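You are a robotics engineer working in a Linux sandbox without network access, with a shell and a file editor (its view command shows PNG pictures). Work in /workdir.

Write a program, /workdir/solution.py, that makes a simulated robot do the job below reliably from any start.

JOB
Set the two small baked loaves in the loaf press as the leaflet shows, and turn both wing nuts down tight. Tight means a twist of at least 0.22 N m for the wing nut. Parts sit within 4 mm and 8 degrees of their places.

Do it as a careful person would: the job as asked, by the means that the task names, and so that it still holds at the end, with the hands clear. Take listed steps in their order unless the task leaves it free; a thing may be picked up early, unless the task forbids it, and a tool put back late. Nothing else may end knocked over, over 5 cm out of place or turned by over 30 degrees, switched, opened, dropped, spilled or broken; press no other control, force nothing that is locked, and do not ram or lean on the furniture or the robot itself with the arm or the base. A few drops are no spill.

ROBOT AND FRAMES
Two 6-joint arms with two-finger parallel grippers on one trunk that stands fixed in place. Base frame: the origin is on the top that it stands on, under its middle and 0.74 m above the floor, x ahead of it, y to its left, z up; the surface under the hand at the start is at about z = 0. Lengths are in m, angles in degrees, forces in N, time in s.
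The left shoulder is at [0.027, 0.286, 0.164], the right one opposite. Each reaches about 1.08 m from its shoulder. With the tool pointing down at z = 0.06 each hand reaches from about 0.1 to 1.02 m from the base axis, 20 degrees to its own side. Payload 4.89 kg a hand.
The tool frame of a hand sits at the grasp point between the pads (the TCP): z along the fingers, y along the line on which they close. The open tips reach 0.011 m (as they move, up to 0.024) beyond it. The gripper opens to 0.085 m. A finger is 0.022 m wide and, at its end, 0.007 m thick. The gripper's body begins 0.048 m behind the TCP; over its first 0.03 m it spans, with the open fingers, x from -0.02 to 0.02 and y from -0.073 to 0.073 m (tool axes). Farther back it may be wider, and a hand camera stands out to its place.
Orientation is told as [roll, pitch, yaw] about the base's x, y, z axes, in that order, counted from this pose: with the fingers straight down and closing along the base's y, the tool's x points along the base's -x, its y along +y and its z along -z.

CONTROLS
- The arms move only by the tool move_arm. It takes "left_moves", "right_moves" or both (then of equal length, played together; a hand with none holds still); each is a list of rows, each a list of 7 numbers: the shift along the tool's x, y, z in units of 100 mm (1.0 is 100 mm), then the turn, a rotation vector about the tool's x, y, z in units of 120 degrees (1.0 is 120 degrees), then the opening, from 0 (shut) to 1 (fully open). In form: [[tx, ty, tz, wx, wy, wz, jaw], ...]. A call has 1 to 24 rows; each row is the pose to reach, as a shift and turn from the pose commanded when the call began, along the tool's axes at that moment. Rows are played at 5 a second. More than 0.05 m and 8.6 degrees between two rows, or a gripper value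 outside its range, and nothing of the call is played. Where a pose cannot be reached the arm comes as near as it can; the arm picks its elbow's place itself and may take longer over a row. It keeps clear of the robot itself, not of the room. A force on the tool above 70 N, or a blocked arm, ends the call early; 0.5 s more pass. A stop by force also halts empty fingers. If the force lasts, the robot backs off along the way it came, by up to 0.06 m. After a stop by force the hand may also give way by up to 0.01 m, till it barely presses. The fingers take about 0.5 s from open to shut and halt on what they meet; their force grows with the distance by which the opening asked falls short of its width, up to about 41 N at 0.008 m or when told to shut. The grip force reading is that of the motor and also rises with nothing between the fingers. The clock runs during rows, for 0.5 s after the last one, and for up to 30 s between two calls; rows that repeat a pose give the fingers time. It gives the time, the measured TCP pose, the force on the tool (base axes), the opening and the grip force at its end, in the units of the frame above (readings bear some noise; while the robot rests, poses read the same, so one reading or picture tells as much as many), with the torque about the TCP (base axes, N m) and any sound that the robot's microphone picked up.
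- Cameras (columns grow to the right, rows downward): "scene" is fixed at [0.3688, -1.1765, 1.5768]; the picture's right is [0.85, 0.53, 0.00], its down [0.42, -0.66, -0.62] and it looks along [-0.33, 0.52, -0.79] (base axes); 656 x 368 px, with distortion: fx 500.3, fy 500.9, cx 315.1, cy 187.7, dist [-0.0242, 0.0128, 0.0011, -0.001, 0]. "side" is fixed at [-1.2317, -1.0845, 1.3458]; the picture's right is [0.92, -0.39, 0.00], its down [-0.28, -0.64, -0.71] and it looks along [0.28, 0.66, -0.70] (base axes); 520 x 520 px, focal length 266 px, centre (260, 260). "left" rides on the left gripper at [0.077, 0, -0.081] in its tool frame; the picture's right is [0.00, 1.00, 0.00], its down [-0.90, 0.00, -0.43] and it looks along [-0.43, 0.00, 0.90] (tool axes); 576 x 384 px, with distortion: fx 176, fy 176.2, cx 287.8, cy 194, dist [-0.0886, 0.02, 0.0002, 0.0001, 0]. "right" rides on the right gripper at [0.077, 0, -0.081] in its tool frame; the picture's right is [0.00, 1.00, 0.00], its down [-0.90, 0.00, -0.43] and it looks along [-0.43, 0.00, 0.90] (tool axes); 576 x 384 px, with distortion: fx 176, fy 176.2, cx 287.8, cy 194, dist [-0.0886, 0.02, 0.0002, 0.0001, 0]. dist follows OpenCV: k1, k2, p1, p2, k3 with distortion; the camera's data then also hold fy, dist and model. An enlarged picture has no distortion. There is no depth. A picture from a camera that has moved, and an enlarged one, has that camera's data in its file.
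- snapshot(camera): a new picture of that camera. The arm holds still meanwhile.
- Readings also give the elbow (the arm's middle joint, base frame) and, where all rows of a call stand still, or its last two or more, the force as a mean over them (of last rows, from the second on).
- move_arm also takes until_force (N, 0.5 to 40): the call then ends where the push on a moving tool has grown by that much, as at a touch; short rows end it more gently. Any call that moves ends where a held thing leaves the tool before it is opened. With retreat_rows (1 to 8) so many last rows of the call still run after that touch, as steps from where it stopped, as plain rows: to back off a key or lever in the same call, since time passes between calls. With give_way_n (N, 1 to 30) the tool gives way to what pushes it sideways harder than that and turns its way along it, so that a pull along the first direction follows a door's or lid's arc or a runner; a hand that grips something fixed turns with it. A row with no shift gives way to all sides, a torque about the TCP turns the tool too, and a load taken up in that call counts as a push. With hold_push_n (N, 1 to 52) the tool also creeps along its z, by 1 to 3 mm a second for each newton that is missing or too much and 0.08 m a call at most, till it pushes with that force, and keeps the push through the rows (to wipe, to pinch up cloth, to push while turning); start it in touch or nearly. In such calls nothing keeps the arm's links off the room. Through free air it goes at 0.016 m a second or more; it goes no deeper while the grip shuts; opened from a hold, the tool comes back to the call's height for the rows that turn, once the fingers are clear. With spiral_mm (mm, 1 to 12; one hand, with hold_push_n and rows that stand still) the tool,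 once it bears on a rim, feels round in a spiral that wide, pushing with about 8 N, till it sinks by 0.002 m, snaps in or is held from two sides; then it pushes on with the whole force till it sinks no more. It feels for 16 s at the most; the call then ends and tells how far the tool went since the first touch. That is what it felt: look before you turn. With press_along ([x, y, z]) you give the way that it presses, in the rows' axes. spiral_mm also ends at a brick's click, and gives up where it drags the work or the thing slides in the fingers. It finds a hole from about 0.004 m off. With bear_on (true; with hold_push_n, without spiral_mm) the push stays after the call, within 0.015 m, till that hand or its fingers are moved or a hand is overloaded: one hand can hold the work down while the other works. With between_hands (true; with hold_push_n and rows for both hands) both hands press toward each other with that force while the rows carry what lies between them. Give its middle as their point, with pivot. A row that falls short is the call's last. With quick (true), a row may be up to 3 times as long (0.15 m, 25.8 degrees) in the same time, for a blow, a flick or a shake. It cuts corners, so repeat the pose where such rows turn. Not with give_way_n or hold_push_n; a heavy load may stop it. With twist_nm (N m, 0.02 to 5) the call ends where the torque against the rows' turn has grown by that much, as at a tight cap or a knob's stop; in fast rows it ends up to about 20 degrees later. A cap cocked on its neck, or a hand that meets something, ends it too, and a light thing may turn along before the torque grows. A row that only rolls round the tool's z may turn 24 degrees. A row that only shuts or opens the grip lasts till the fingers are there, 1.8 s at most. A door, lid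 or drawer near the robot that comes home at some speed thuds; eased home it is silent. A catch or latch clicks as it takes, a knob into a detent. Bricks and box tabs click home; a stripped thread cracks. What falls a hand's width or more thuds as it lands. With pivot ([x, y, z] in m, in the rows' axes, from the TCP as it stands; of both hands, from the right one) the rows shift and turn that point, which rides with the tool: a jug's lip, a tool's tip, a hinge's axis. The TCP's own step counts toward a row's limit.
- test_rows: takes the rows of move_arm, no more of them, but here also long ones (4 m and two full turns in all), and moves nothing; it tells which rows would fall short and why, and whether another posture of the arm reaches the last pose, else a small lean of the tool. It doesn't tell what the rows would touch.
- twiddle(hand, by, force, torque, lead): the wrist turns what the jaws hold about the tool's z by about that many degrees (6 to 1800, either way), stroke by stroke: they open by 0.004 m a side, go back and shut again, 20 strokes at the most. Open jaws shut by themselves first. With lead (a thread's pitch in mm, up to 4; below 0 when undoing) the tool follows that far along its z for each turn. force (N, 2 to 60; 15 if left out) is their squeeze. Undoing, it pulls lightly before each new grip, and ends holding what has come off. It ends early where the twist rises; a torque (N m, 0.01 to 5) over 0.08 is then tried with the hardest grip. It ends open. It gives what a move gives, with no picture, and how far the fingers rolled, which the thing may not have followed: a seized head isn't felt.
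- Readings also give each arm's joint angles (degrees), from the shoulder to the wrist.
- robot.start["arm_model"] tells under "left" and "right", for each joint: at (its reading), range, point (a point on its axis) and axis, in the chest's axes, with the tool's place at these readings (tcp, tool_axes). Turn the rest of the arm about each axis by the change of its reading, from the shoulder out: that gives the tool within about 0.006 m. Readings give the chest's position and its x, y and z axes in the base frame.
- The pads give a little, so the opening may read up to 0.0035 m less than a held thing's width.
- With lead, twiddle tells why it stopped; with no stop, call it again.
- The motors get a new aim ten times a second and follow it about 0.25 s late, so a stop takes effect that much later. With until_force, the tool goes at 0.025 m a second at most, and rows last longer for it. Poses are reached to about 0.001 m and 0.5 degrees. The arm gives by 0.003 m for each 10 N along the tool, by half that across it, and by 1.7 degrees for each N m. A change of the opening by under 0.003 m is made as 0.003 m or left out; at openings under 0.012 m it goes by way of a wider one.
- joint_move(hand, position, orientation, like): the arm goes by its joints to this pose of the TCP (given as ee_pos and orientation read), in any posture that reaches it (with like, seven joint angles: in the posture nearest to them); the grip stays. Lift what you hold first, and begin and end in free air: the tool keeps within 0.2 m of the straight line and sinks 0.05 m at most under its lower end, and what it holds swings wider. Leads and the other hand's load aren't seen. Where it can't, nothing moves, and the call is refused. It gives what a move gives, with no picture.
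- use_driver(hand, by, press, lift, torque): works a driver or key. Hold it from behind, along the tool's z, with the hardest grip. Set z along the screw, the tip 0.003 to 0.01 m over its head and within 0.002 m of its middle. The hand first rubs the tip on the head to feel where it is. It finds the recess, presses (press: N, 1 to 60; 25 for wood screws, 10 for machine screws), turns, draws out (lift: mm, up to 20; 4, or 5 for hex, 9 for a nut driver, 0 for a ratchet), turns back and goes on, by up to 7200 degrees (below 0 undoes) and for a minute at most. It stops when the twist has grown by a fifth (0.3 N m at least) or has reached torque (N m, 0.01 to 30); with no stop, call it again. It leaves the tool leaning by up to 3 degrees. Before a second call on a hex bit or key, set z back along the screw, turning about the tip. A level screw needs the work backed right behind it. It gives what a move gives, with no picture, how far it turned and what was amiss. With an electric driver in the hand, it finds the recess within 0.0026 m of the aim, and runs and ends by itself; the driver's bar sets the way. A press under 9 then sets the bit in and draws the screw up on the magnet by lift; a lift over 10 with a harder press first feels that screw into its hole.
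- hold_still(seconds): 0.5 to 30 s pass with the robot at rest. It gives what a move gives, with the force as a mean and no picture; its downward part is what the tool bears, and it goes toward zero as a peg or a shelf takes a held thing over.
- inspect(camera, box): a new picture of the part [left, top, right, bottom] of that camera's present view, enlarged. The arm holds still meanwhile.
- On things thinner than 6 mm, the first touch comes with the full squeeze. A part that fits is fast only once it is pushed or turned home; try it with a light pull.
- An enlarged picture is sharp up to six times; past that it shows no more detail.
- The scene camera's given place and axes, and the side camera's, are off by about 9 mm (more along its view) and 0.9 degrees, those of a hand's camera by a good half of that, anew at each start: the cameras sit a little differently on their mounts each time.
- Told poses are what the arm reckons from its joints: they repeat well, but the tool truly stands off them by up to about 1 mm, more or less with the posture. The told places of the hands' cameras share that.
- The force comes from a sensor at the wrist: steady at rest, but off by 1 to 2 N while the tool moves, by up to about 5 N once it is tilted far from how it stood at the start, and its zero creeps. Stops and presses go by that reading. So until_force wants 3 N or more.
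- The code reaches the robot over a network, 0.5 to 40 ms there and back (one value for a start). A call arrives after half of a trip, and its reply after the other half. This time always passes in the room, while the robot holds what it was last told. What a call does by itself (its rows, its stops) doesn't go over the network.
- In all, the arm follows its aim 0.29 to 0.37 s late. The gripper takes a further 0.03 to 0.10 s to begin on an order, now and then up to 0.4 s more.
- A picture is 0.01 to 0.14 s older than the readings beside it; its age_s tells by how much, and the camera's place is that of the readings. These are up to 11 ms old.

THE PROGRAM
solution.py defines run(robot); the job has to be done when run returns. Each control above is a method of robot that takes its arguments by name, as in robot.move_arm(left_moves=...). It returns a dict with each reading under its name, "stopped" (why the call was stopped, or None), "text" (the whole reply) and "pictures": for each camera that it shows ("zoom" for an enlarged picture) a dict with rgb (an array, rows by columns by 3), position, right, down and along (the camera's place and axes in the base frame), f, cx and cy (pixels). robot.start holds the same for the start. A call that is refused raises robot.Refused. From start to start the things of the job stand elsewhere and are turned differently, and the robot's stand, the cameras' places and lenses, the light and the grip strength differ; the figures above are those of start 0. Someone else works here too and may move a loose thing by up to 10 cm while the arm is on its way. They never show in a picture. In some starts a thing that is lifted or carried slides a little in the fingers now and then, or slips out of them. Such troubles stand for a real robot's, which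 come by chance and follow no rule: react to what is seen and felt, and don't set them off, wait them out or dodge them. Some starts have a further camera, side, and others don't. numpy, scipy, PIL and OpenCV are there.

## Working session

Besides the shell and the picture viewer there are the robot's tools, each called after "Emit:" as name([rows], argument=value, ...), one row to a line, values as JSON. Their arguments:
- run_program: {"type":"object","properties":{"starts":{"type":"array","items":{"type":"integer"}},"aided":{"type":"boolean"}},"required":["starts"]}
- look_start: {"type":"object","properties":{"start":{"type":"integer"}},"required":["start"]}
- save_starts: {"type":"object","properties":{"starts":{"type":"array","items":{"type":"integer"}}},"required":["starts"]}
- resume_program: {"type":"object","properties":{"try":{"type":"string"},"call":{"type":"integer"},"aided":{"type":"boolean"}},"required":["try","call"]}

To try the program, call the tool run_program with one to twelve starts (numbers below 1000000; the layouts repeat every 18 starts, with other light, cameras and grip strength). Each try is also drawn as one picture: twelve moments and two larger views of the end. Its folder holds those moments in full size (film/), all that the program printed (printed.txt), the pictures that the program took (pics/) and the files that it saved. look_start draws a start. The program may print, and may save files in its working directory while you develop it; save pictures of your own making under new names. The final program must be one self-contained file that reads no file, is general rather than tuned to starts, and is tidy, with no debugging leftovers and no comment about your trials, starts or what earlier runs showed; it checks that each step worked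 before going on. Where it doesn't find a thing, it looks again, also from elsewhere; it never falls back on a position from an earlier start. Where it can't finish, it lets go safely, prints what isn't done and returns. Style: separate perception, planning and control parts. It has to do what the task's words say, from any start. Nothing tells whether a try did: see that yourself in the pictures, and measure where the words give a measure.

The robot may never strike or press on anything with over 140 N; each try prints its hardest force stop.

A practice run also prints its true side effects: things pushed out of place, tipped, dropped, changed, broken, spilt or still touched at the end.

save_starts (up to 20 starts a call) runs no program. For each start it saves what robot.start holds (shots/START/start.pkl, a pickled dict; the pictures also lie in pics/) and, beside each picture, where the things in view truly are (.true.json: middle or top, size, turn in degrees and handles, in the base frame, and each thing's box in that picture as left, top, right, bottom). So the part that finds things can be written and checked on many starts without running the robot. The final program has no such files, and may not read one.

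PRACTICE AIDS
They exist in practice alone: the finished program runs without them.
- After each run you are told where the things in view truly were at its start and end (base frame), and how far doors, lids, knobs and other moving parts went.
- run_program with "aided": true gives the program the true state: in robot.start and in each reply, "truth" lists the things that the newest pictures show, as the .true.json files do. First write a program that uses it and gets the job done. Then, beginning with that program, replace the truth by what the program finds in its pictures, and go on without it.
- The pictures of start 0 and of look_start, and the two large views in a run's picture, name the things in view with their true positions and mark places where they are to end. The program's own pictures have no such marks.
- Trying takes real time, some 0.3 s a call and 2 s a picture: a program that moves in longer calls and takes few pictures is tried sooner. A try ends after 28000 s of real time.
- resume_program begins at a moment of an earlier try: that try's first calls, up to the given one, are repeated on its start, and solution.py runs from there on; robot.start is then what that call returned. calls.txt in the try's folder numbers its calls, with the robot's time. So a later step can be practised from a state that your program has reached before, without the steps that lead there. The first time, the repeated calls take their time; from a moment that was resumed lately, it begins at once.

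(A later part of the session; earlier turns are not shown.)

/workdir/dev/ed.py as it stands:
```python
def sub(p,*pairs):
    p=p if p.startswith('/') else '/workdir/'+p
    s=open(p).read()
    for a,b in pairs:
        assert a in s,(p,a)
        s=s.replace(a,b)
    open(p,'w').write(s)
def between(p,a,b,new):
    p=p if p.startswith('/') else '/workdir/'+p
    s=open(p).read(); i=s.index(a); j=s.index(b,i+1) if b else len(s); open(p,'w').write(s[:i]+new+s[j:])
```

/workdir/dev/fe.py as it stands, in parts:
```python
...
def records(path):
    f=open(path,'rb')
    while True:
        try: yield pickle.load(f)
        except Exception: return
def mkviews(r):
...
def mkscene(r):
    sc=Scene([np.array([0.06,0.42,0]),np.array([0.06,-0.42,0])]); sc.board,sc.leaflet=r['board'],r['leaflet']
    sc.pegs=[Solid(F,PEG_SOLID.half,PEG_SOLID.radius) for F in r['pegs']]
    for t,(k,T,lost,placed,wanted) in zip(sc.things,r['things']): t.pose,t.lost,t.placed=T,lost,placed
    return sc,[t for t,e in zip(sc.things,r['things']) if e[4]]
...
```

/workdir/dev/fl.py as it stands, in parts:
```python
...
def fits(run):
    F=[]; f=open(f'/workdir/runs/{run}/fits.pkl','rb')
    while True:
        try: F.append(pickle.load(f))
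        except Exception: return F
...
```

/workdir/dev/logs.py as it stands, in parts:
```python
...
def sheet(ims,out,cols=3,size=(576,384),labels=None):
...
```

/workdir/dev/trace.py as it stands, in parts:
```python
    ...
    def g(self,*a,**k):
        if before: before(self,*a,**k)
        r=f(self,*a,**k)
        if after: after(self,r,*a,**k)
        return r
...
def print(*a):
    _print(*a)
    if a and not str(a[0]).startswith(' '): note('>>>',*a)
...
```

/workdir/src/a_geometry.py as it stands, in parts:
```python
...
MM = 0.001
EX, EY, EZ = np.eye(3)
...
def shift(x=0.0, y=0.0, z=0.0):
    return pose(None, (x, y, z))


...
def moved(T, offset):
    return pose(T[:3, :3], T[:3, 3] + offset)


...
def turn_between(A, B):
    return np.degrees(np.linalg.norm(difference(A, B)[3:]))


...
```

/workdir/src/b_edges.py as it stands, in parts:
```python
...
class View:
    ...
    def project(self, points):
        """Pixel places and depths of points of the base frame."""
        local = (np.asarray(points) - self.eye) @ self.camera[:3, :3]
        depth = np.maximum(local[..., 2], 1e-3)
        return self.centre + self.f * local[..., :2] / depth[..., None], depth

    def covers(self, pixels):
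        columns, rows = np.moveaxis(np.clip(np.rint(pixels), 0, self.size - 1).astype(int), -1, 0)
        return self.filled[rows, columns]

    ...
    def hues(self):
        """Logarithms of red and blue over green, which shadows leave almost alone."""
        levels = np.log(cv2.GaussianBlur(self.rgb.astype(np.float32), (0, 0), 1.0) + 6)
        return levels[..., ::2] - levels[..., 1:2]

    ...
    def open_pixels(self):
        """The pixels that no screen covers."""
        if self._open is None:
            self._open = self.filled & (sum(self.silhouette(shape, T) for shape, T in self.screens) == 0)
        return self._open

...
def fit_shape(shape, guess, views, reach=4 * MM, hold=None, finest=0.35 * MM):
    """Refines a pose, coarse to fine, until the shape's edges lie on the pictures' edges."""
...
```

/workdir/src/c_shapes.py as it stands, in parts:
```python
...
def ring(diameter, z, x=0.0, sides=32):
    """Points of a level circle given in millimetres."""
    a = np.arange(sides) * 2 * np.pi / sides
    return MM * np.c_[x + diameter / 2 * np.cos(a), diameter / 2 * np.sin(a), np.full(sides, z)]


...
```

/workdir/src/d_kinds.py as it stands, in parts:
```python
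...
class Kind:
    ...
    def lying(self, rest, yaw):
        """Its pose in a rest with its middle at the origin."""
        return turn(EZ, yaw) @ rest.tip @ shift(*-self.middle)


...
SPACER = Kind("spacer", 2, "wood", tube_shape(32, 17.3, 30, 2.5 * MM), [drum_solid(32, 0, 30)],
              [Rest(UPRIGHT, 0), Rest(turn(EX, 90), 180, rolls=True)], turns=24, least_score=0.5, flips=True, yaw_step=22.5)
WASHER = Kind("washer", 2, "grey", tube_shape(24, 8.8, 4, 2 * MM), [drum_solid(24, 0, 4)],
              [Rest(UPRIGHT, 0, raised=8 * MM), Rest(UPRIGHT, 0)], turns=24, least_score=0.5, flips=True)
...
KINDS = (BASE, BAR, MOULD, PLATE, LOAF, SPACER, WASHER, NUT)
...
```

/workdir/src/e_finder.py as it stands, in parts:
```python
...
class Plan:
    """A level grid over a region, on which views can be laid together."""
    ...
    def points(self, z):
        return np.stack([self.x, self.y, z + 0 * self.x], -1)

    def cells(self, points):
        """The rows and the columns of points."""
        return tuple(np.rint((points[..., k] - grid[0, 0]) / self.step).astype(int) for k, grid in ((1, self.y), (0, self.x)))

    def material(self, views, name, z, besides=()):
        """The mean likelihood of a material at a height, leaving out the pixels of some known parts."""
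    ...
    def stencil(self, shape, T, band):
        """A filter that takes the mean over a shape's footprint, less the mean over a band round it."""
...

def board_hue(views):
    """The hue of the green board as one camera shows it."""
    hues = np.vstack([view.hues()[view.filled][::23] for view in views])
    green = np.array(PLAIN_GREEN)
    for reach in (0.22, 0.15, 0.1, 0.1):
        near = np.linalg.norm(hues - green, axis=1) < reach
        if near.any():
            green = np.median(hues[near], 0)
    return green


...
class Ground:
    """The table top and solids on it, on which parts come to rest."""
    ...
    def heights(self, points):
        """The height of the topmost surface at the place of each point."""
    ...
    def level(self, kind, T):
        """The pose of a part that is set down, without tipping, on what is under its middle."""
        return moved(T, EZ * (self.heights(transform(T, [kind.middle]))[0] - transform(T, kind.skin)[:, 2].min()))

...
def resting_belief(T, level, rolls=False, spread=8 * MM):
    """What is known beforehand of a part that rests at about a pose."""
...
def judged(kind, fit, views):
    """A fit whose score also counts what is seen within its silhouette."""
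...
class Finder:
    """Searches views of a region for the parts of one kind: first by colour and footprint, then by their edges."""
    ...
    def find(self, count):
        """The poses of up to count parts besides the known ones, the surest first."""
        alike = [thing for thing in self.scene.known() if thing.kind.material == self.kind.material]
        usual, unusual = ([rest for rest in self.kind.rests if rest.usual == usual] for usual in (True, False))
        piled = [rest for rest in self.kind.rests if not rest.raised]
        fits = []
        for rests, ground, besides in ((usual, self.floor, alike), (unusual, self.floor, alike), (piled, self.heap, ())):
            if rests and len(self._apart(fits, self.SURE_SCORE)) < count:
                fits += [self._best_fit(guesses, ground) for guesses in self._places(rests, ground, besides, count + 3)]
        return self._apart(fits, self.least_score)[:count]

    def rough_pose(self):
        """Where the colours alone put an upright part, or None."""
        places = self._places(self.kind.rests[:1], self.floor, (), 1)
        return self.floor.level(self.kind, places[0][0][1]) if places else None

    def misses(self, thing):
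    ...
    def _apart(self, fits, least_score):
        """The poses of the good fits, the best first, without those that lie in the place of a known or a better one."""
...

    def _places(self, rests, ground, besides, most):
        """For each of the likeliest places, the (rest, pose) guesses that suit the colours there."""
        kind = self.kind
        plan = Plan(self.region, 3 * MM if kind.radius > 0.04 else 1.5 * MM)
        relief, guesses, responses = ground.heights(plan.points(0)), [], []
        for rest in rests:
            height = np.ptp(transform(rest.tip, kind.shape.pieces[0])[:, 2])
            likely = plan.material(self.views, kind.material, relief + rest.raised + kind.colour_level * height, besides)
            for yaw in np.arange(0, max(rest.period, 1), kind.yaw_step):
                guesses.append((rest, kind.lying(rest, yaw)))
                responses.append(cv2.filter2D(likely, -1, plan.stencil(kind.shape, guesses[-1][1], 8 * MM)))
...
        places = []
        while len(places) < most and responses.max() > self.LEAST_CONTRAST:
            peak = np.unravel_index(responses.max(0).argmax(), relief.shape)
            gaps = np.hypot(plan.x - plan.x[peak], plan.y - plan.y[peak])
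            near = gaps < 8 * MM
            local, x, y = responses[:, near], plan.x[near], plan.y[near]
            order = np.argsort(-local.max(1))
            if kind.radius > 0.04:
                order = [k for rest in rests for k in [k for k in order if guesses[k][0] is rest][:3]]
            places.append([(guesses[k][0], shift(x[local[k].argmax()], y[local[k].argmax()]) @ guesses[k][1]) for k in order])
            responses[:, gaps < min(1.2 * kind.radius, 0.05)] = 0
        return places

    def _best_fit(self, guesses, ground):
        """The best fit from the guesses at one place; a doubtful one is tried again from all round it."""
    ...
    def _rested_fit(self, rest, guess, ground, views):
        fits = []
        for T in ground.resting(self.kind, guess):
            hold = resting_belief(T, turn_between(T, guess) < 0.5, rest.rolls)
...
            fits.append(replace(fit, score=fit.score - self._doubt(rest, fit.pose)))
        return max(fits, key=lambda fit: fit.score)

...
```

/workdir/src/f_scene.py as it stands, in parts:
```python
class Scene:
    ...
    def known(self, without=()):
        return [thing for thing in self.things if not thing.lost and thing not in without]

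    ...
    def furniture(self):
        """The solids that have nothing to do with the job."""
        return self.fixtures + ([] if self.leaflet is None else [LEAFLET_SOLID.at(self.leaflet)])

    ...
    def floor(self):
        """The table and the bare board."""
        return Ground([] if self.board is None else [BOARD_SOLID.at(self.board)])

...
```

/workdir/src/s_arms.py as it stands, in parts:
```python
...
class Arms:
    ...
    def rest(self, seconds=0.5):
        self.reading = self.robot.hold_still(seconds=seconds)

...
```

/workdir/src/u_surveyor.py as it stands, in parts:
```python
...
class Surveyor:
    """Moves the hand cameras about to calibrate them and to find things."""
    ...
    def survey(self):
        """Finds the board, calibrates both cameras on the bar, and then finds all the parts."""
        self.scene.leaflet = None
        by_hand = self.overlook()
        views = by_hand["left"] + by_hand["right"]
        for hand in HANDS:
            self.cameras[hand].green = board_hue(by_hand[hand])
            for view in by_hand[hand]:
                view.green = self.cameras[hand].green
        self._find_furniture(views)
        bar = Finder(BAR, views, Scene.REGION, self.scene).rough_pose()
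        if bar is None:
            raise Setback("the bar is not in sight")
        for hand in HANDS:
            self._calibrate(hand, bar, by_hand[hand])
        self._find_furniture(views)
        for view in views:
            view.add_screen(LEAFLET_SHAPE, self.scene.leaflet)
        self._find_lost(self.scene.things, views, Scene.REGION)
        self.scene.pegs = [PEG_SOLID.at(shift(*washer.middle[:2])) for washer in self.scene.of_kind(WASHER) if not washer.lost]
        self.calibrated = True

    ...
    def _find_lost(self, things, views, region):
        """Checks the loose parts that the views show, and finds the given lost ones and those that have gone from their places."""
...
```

View /tmp/s.png

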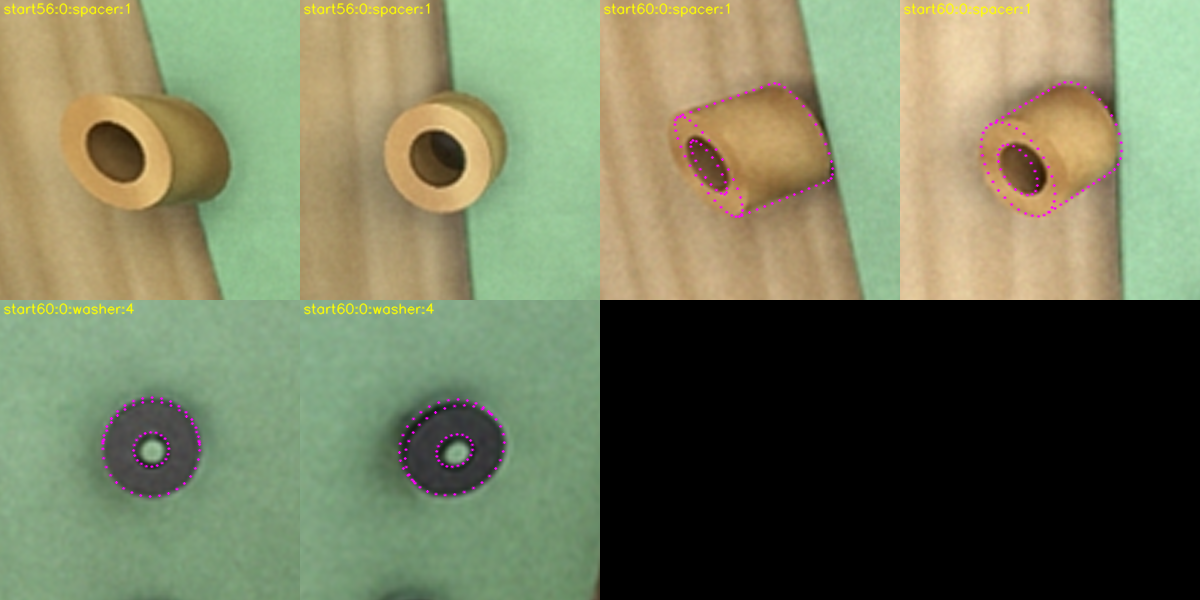

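```bash
cd /workdir && cat > /tmp/m2.py <<'EOF'
import sys; sys.argv=['x']
exec(open('/workdir/dev/fe.py').read())
ims=[];lab=[]
for f,c,mat in (('017_start56',(.161,.299,.033),'wood'),('017_start60',(.47,.13,.023),'grey'),('027_start59',(.176,.465,.025),'wood')):
    r=next(records(f'/workdir/data/{f}.pkl')); views=mkviews(r); c=np.array(c)
    for v in views[:2]:
        p,d=v.project(c); R=.07*v.f/d
        M=np.array([[150/R,0,150-p[0]*150/R],[0,150/R,150-p[1]*150/R]]); ims.append(cv2.warpAffine(v.rgb,M,(300,300),flags=cv2.INTER_CUBIC))
        m=np.clip(v.material(mat)*160,0,255).astype(np.uint8); m=np.dstack([m,m,np.where(v.open_pixels(),m,255).astype(np.uint8)]); ims.append(cv2.warpAffine(m,M,(300,300)))
        lab+=[f,mat]; h=v.hues()-v.green; x,y=p.astype(int)
        if v.covers(p): print(f,v.green.round(2),[h[y,x+int(k*R/70)].round(2).tolist() for k in (-30,-12,-8,8,12,30) if 0<=x+int(k*R/70)<h.shape[1]])
sheet(ims,'/tmp/s.png',cols=4,size=(300,300),labels=lab)
EOF
python3 /tmp/m2.py
```

```text
017_start56 [-0.27 -0.27] [[0.38999998569488525, -0.05999999865889549], [0.5400000214576721, -0.2800000011920929], [0.5199999809265137, -0.27000001072883606], [0.47999998927116394, -0.20000000298023224], [0.44999998807907104, -0.3400000035762787], [0.029999999329447746, -0.029999999329447746]]
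017_start56 [-0.27 -0.27] [[0.38999998569488525, -0.05000000074505806], [0.47999998927116394, -0.15000000596046448], [0.5099999904632568, -0.2800000011920929], [0.4099999964237213, -0.07000000029802322], [0.44999998807907104, -0.10999999940395355], [0.019999999552965164, 0.019999999552965164]]
017_start60 [-0.24 -0.21] [[0.009999999776482582, -0.029999999329447746], [0.09000000357627869, 0.019999999552965164], [0.23999999463558197, 0.1899999976158142], [0.23000000417232513, 0.18000000715255737], [0.18000000715255737, 0.12999999523162842], [0.009999999776482582, -0.03999999910593033]]
017_start60 [-0.24 -0.21] [[-0.019999999552965164, -0.03999999910593033], [0.07999999821186066, 0.019999999552965164], [0.2199999988079071, 0.1899999976158142], [0.20999999344348907, 0.1899999976158142], [0.17000000178813934, 0.12999999523162842], [-0.009999999776482582, -0.05999999865889549]]
027_start59 [-0.21 -0.26] [[0.3799999952316284, -0.07999999821186066], [0.46000000834465027, -0.1899999976158142], [0.47999998927116394, -0.20000000298023224], [0.3400000035762787, -0.009999999776482582], [0.3400000035762787, -0.03999999910593033], [0.4399999976158142, -0.10999999940395355]]
027_start59 [-0.21 -0.26] [[0.3700000047683716, -0.009999999776482582], [0.5199999809265137, -0.2199999988079071], [0.4699999988079071, -0.23000000417232513], [0.3400000035762787, 0.009999999776482582], [0.3799999952316284, -0.09000000357627869], [0.3700000047683716, 0.009999999776482582]]
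```

View /tmp/s.png

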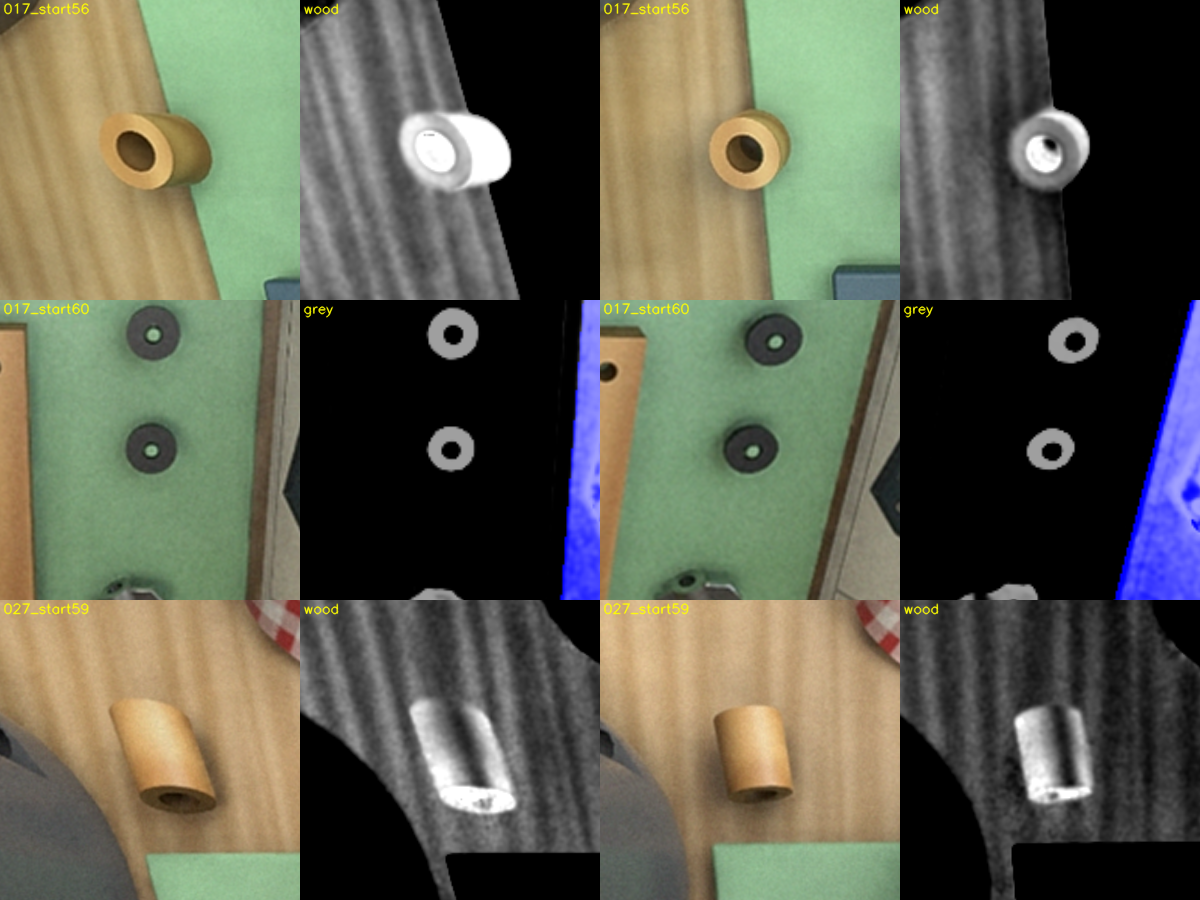

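```bash
cd /workdir && cat > /tmp/m3.py <<'EOF'
import sys; sys.argv=['x']
exec(open('/workdir/dev/fe.py').read())
ims=[];lab=[]
for f,kind in (('017_start56',SPACER),('017_start60',WASHER)):
    r=next(records(f'/workdir/data/{f}.pkl')); views=mkviews(r); sc,want=mkscene(r)
    Surveyor(type('M',(),dict(load=None)),None,sc)._find_lost([t for t in want if KINDS.index(t.kind)<KINDS.index(kind)],views,r['region'])
    F=Finder(kind,views,r['region'],sc); alike=[t for t in sc.known() if t.kind.material==kind.material]
    plan=Plan(r['region'],1.5*MM); rest=kind.rests[0]; h=np.ptp(kind.shape.pieces[0][:,2])
    L=plan.material(views,kind.material,F.floor.heights(plan.points(0))+rest.raised+.7*h,alike); R=cv2.filter2D(L,-1,plan.stencil(kind.shape,kind.lying(rest,0),8*MM))
    print([((g[0][1][:2,3]*1e3).round().tolist(),round(float(R[plan.cells(g[0][1][:3,3])]),2)) for g in F._places([x for x in kind.rests if x.usual],F.floor,alike,12)])
    ims+=[np.dstack([np.clip(x.T[::-1,::-1]*200,0,255).astype(np.uint8)]*3) for x in (L.T.T,R)]
sheet([np.ascontiguousarray(i) for i in ims],'/tmp/s.png',cols=2,size=(693,393))
EOF
python3 /tmp/m3.py
```

```text
[([251.0, 310.0], 0.11), ([124.0, -465.0], 0.07), ([167.0, -465.0], 0.11), ([323.0, -465.0], 0.01), ([251.0, -465.0], 0.12), ([167.0, 315.0], 0.08), ([278.0, -465.0], 0.14), ([209.0, -465.0], 0.11), ([350.0, -465.0], 0.04), ([143.0, -59.0], 0.14), ([635.0, 337.0], 0.06), ([145.0, -26.0], 0.02)]
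[([470.0, 186.0], 0.62), ([583.0, 246.0], 0.48), ([544.0, 249.0], 0.45), ([344.0, 240.0], 0.47), ([568.0, 247.0], 0.46), ([415.0, 540.0], 0.44), ([470.0, 130.0], 0.43), ([598.0, 244.0], 0.4), ([466.0, 51.0], 0.4), ([50.0, 1.0], 0.37), ([329.0, 244.0], 0.33), ([340.0, 456.0], 0.25)]
```

View /tmp/s.png

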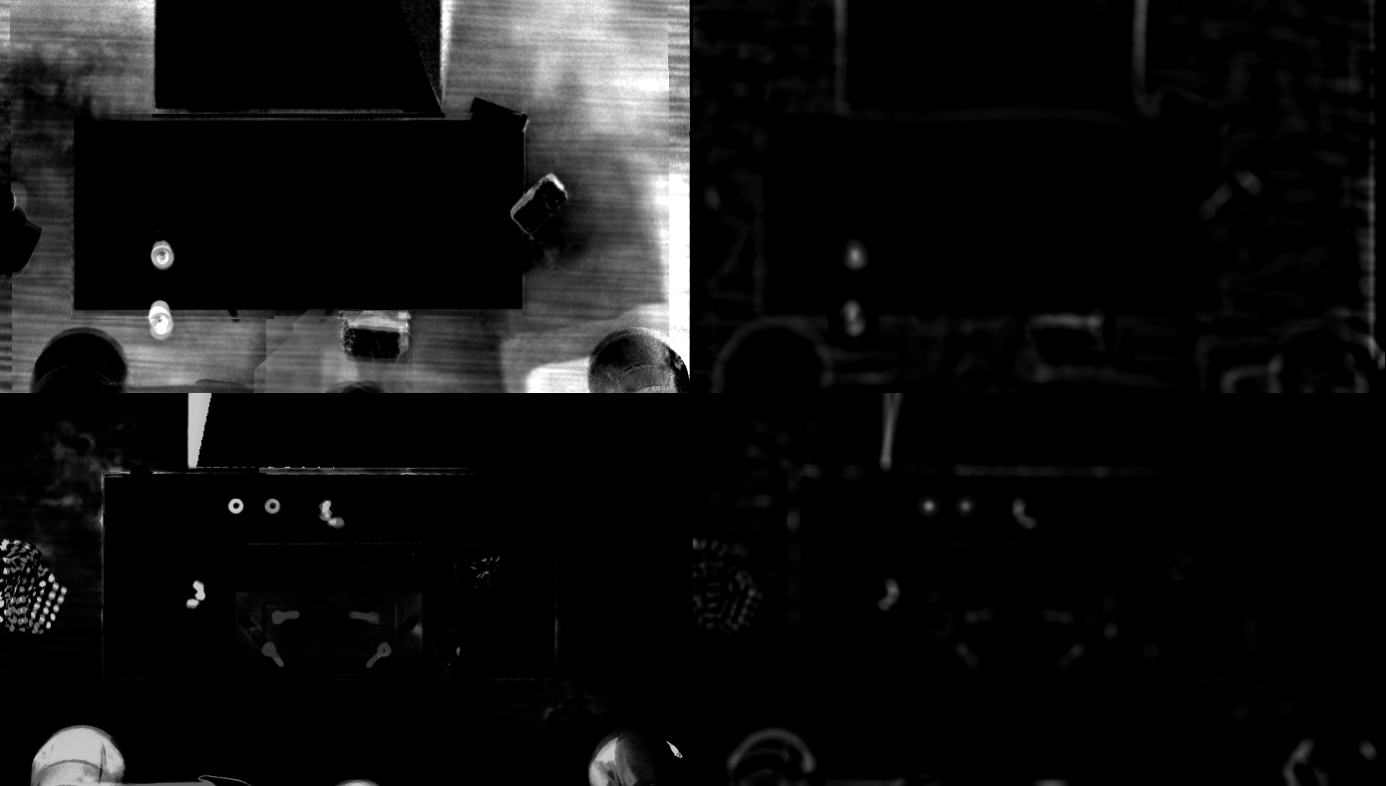

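```bash
cd /workdir && python3 - <<'EOF'
exec(open('dev/ed.py').read())
p='src/e_finder.py'
sub(p,('''            if rests and len(self._apart(fits, self.SURE_SCORE)) < count:
                fits += [self._best_fit(guesses, ground) for guesses in self._places(rests, ground, besides, count + 3)]
''','''            places = itertools.islice(self._places(rests, ground, besides), count + 4)
            while len(self._apart(fits, self.SURE_SCORE)) < count and rests and (guesses := next(places, None)):
                fits.append(self._best_fit(guesses, ground))
'''),
('''        places = self._places(self.kind.rests[:1], self.floor, (), 1)
        return self.floor.level(self.kind, places[0][0][1]) if places else None
''','''        guesses = next(self._places(self.kind.rests[:1], self.floor, ()), None)
        return guesses and self.floor.level(self.kind, guesses[0][1])
'''),
("def _places(self, rests, ground, besides, most):","def _places(self, rests, ground, besides):"),
('''        """For each of the likeliest places, the (rest, pose) guesses that suit the colours there."""''','''        """For one place after the other, the likeliest first: the (rest, pose) guesses that suit the colours there."""'''),
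('''        responses = np.array(responses) * (Ground(self.scene.furniture()).heights(plan.points(0)) == 0)
        places = []
        while len(places) < most and responses.max() > self.LEAST_CONTRAST:
            peak = np.unravel_index(responses.max(0).argmax(), relief.shape)
''','''        responses = np.array(responses)
        peaks = without_stripes(responses.max(0), 1.3 * kind.radius / plan.step)
        peaks *= Ground(self.scene.furniture()).heights(plan.points(0)) == 0
        while peaks.max() > self.LEAST_CONTRAST:
            peak = np.unravel_index(peaks.argmax(), peaks.shape)
'''),
('''            places.append([(guesses[k][0], shift(x[local[k].argmax()], y[local[k].argmax()]) @ guesses[k][1]) for k in order])
            responses[:, gaps < min(1.2 * kind.radius, 0.05)] = 0
        return places
''','''            yield [(guesses[k][0], shift(x[local[k].argmax()], y[local[k].argmax()]) @ guesses[k][1]) for k in order]
            peaks[gaps < min(1.2 * kind.radius, 0.05)] = 0
'''),
('''def board_hue(views):''','''def without_stripes(image, reach):
    """An image less whatever runs on for a reach to two opposite sides."""
    ways = ring(2 * reach / MM, 0, sides=24)[:12, :2].round()
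    return image - np.max([np.minimum(*(ndimage.shift(image, side * way, order=0) for side in (-1, 1))) for way in ways], 0).clip(0)


def board_hue(views):'''),
('''            hold = resting_belief(T, turn_between(T, guess) < 0.5, rest.rolls)
            fit = judged(self.kind, fit_shape(self.kind.shape, moved(T, EZ * rest.raised), views, 6 * MM, hold), views)
''','''            level = turn_between(T, guess) < 0.5
            hold = resting_belief(T, level, rest.rolls)
            fit = fit_shape(self.kind.shape, moved(T, EZ * rest.raised), views, 6 * MM, hold)
            if fit.score > self.HOPELESS_SCORE and not level:
                fit = fit_shape(self.kind.shape, fit.pose, views, 5 * MM, hold)
            fit = judged(self.kind, fit, views)
'''))
sub('src/u_surveyor.py',("        if bar is None:","        if bar is None:"))
sub(p,("        return guesses and self.floor.level(self.kind, guesses[0][1])","        return self.floor.level(self.kind, guesses[0][1]) if guesses else None"))
EOF
(timeout 570 python3 dev/fe.py 017_start56 017_start60 017_start62:survey 017:search > /tmp/fe_a.txt 2>&1 &  timeout 570 python3 dev/fe.py 027_start59 027_start54 027_start58 027_start70 027_start63 027_start69:0,2 > /tmp/fe_b.txt 2>&1; wait); cat /tmp/fe_a.txt /tmp/fe_b.txt | cut -c1-220 | awk '{ if ($0 ~ /\[\] $/) printf "%s:%s ", $2,$(NF-1); else print "\n"$0}'
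```

```text
017_start56 0 survey all 21s ['OFF bar at [347.  85.  19.] e[-0.1 -9.7  0.1] tilt 1/0'] 
1:1s 2:10s 3:1s 4:1s 0:67s 1:0s 2:41s 0:59s 1:1s 2:1s 1:1s 2:1s 1:1s 3:1s 4:1s 1:1s 1:2s 3:5s 
017_start62 4 search loaf 5s ['OFF loaf at [ 250. -369.   35.] e[ 0.2 -0.8  2.9] tilt 90/0'] 
1:9s 1:1s 2:1s 3:1s 1:0s 2:1s 1:1s 2:1s 3:1s 4:0s 
017_start66 5 search loaf 5s ['OFF loaf at [ 294. -242.   35.] e[-0.5 -1.2  2.9] tilt 90/0'] 
0:67s 0:69s 0:65s 
027_start70 0 survey all 75s ['OFF bar at [397.  69.  19.] e[ 0.1 23.9  0.1] tilt 1/0'] 

027_start63 0 survey all 56s ['OFF bar at [397.  25.  19.] e[  0.1 -20.4   0.2] tilt 0/0'] 

027_start63 1 search mould 10s [] ['GONE washer']

027_start63 2 search mould 19s ['LOST mould true [476. 222.  47.] t76'] ['GONE washer?']

027_start63 3 refresh all 76s ['OFF bar at [397.   5.  19.] e[  0.1 -40.1   0. ] tilt 0/0'] 

027_start63 4 search mould 12s [] ['GONE mould?']
0:73s 2:1s 
```

```bash
cd /workdir && python3 - <<'EOF'
exec(open('dev/ed.py').read())
p='src/e_finder.py'
sub(p,("peaks = without_stripes(responses.max(0), 1.3 * kind.radius / plan.step)","peaks = lone_peaks(responses.max(0), 1.6 * kind.radius / plan.step)"))
between(p,"def without_stripes(","def board_hue",'''def lone_peaks(image, reach):
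    """How far each peak of an image stands out from whatever runs on for a reach to two opposite sides."""
    ways = ring(2 * reach / MM, 0, sides=24)[:12, :2].round()
    stripes = np.max([np.minimum(*(ndimage.shift(image, side * way, order=0) for side in (-1, 1))) for way in ways], 0)
    return (image - stripes.clip(0)) * (image == ndimage.maximum_filter(image, 7))


''')
EOF
(timeout 570 python3 dev/fe.py 017_start56 017_start60 017_start55 017_start64 017_start65 017_start66 > /tmp/fe_a.txt 2>&1 &  timeout 570 python3 dev/fe.py 027_start59 027_start70 027_start63 027_start69:0,2 027_start71 027_start68 > /tmp/fe_b.txt 2>&1; wait); cat /tmp/fe_a.txt /tmp/fe_b.txt | cut -c1-220 | awk '{ if ($0 ~ /\[\] $/) printf "%s:%s ", $2,$(NF-1); else print "\n"$0}'
```

```text
0:17s 1:1s 2:10s 3:1s 4:1s 0:77s 1:1s 2:39s 0:14s 1:1s 2:1s 0:17s 1:1s 2:1s 3:1s 0:9s 1:0s 2:1s 0:61s 1:1s 2:1s 3:1s 4:0s 
017_start66 5 search loaf 4s ['OFF loaf at [ 294. -242.   35.] e[-0.5 -1.2  2.9] tilt 90/0'] 
0:70s 0:69s 0:53s 
027_start63 1 search mould 8s [] ['GONE washer']

027_start63 2 search mould 12s ['LOST mould true [476. 222.  47.] t76'] ['GONE washer?']
3:82s 
027_start63 4 search mould 10s [] ['GONE mould?']
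0:72s 2:1s 0:55s 0:10s 
```

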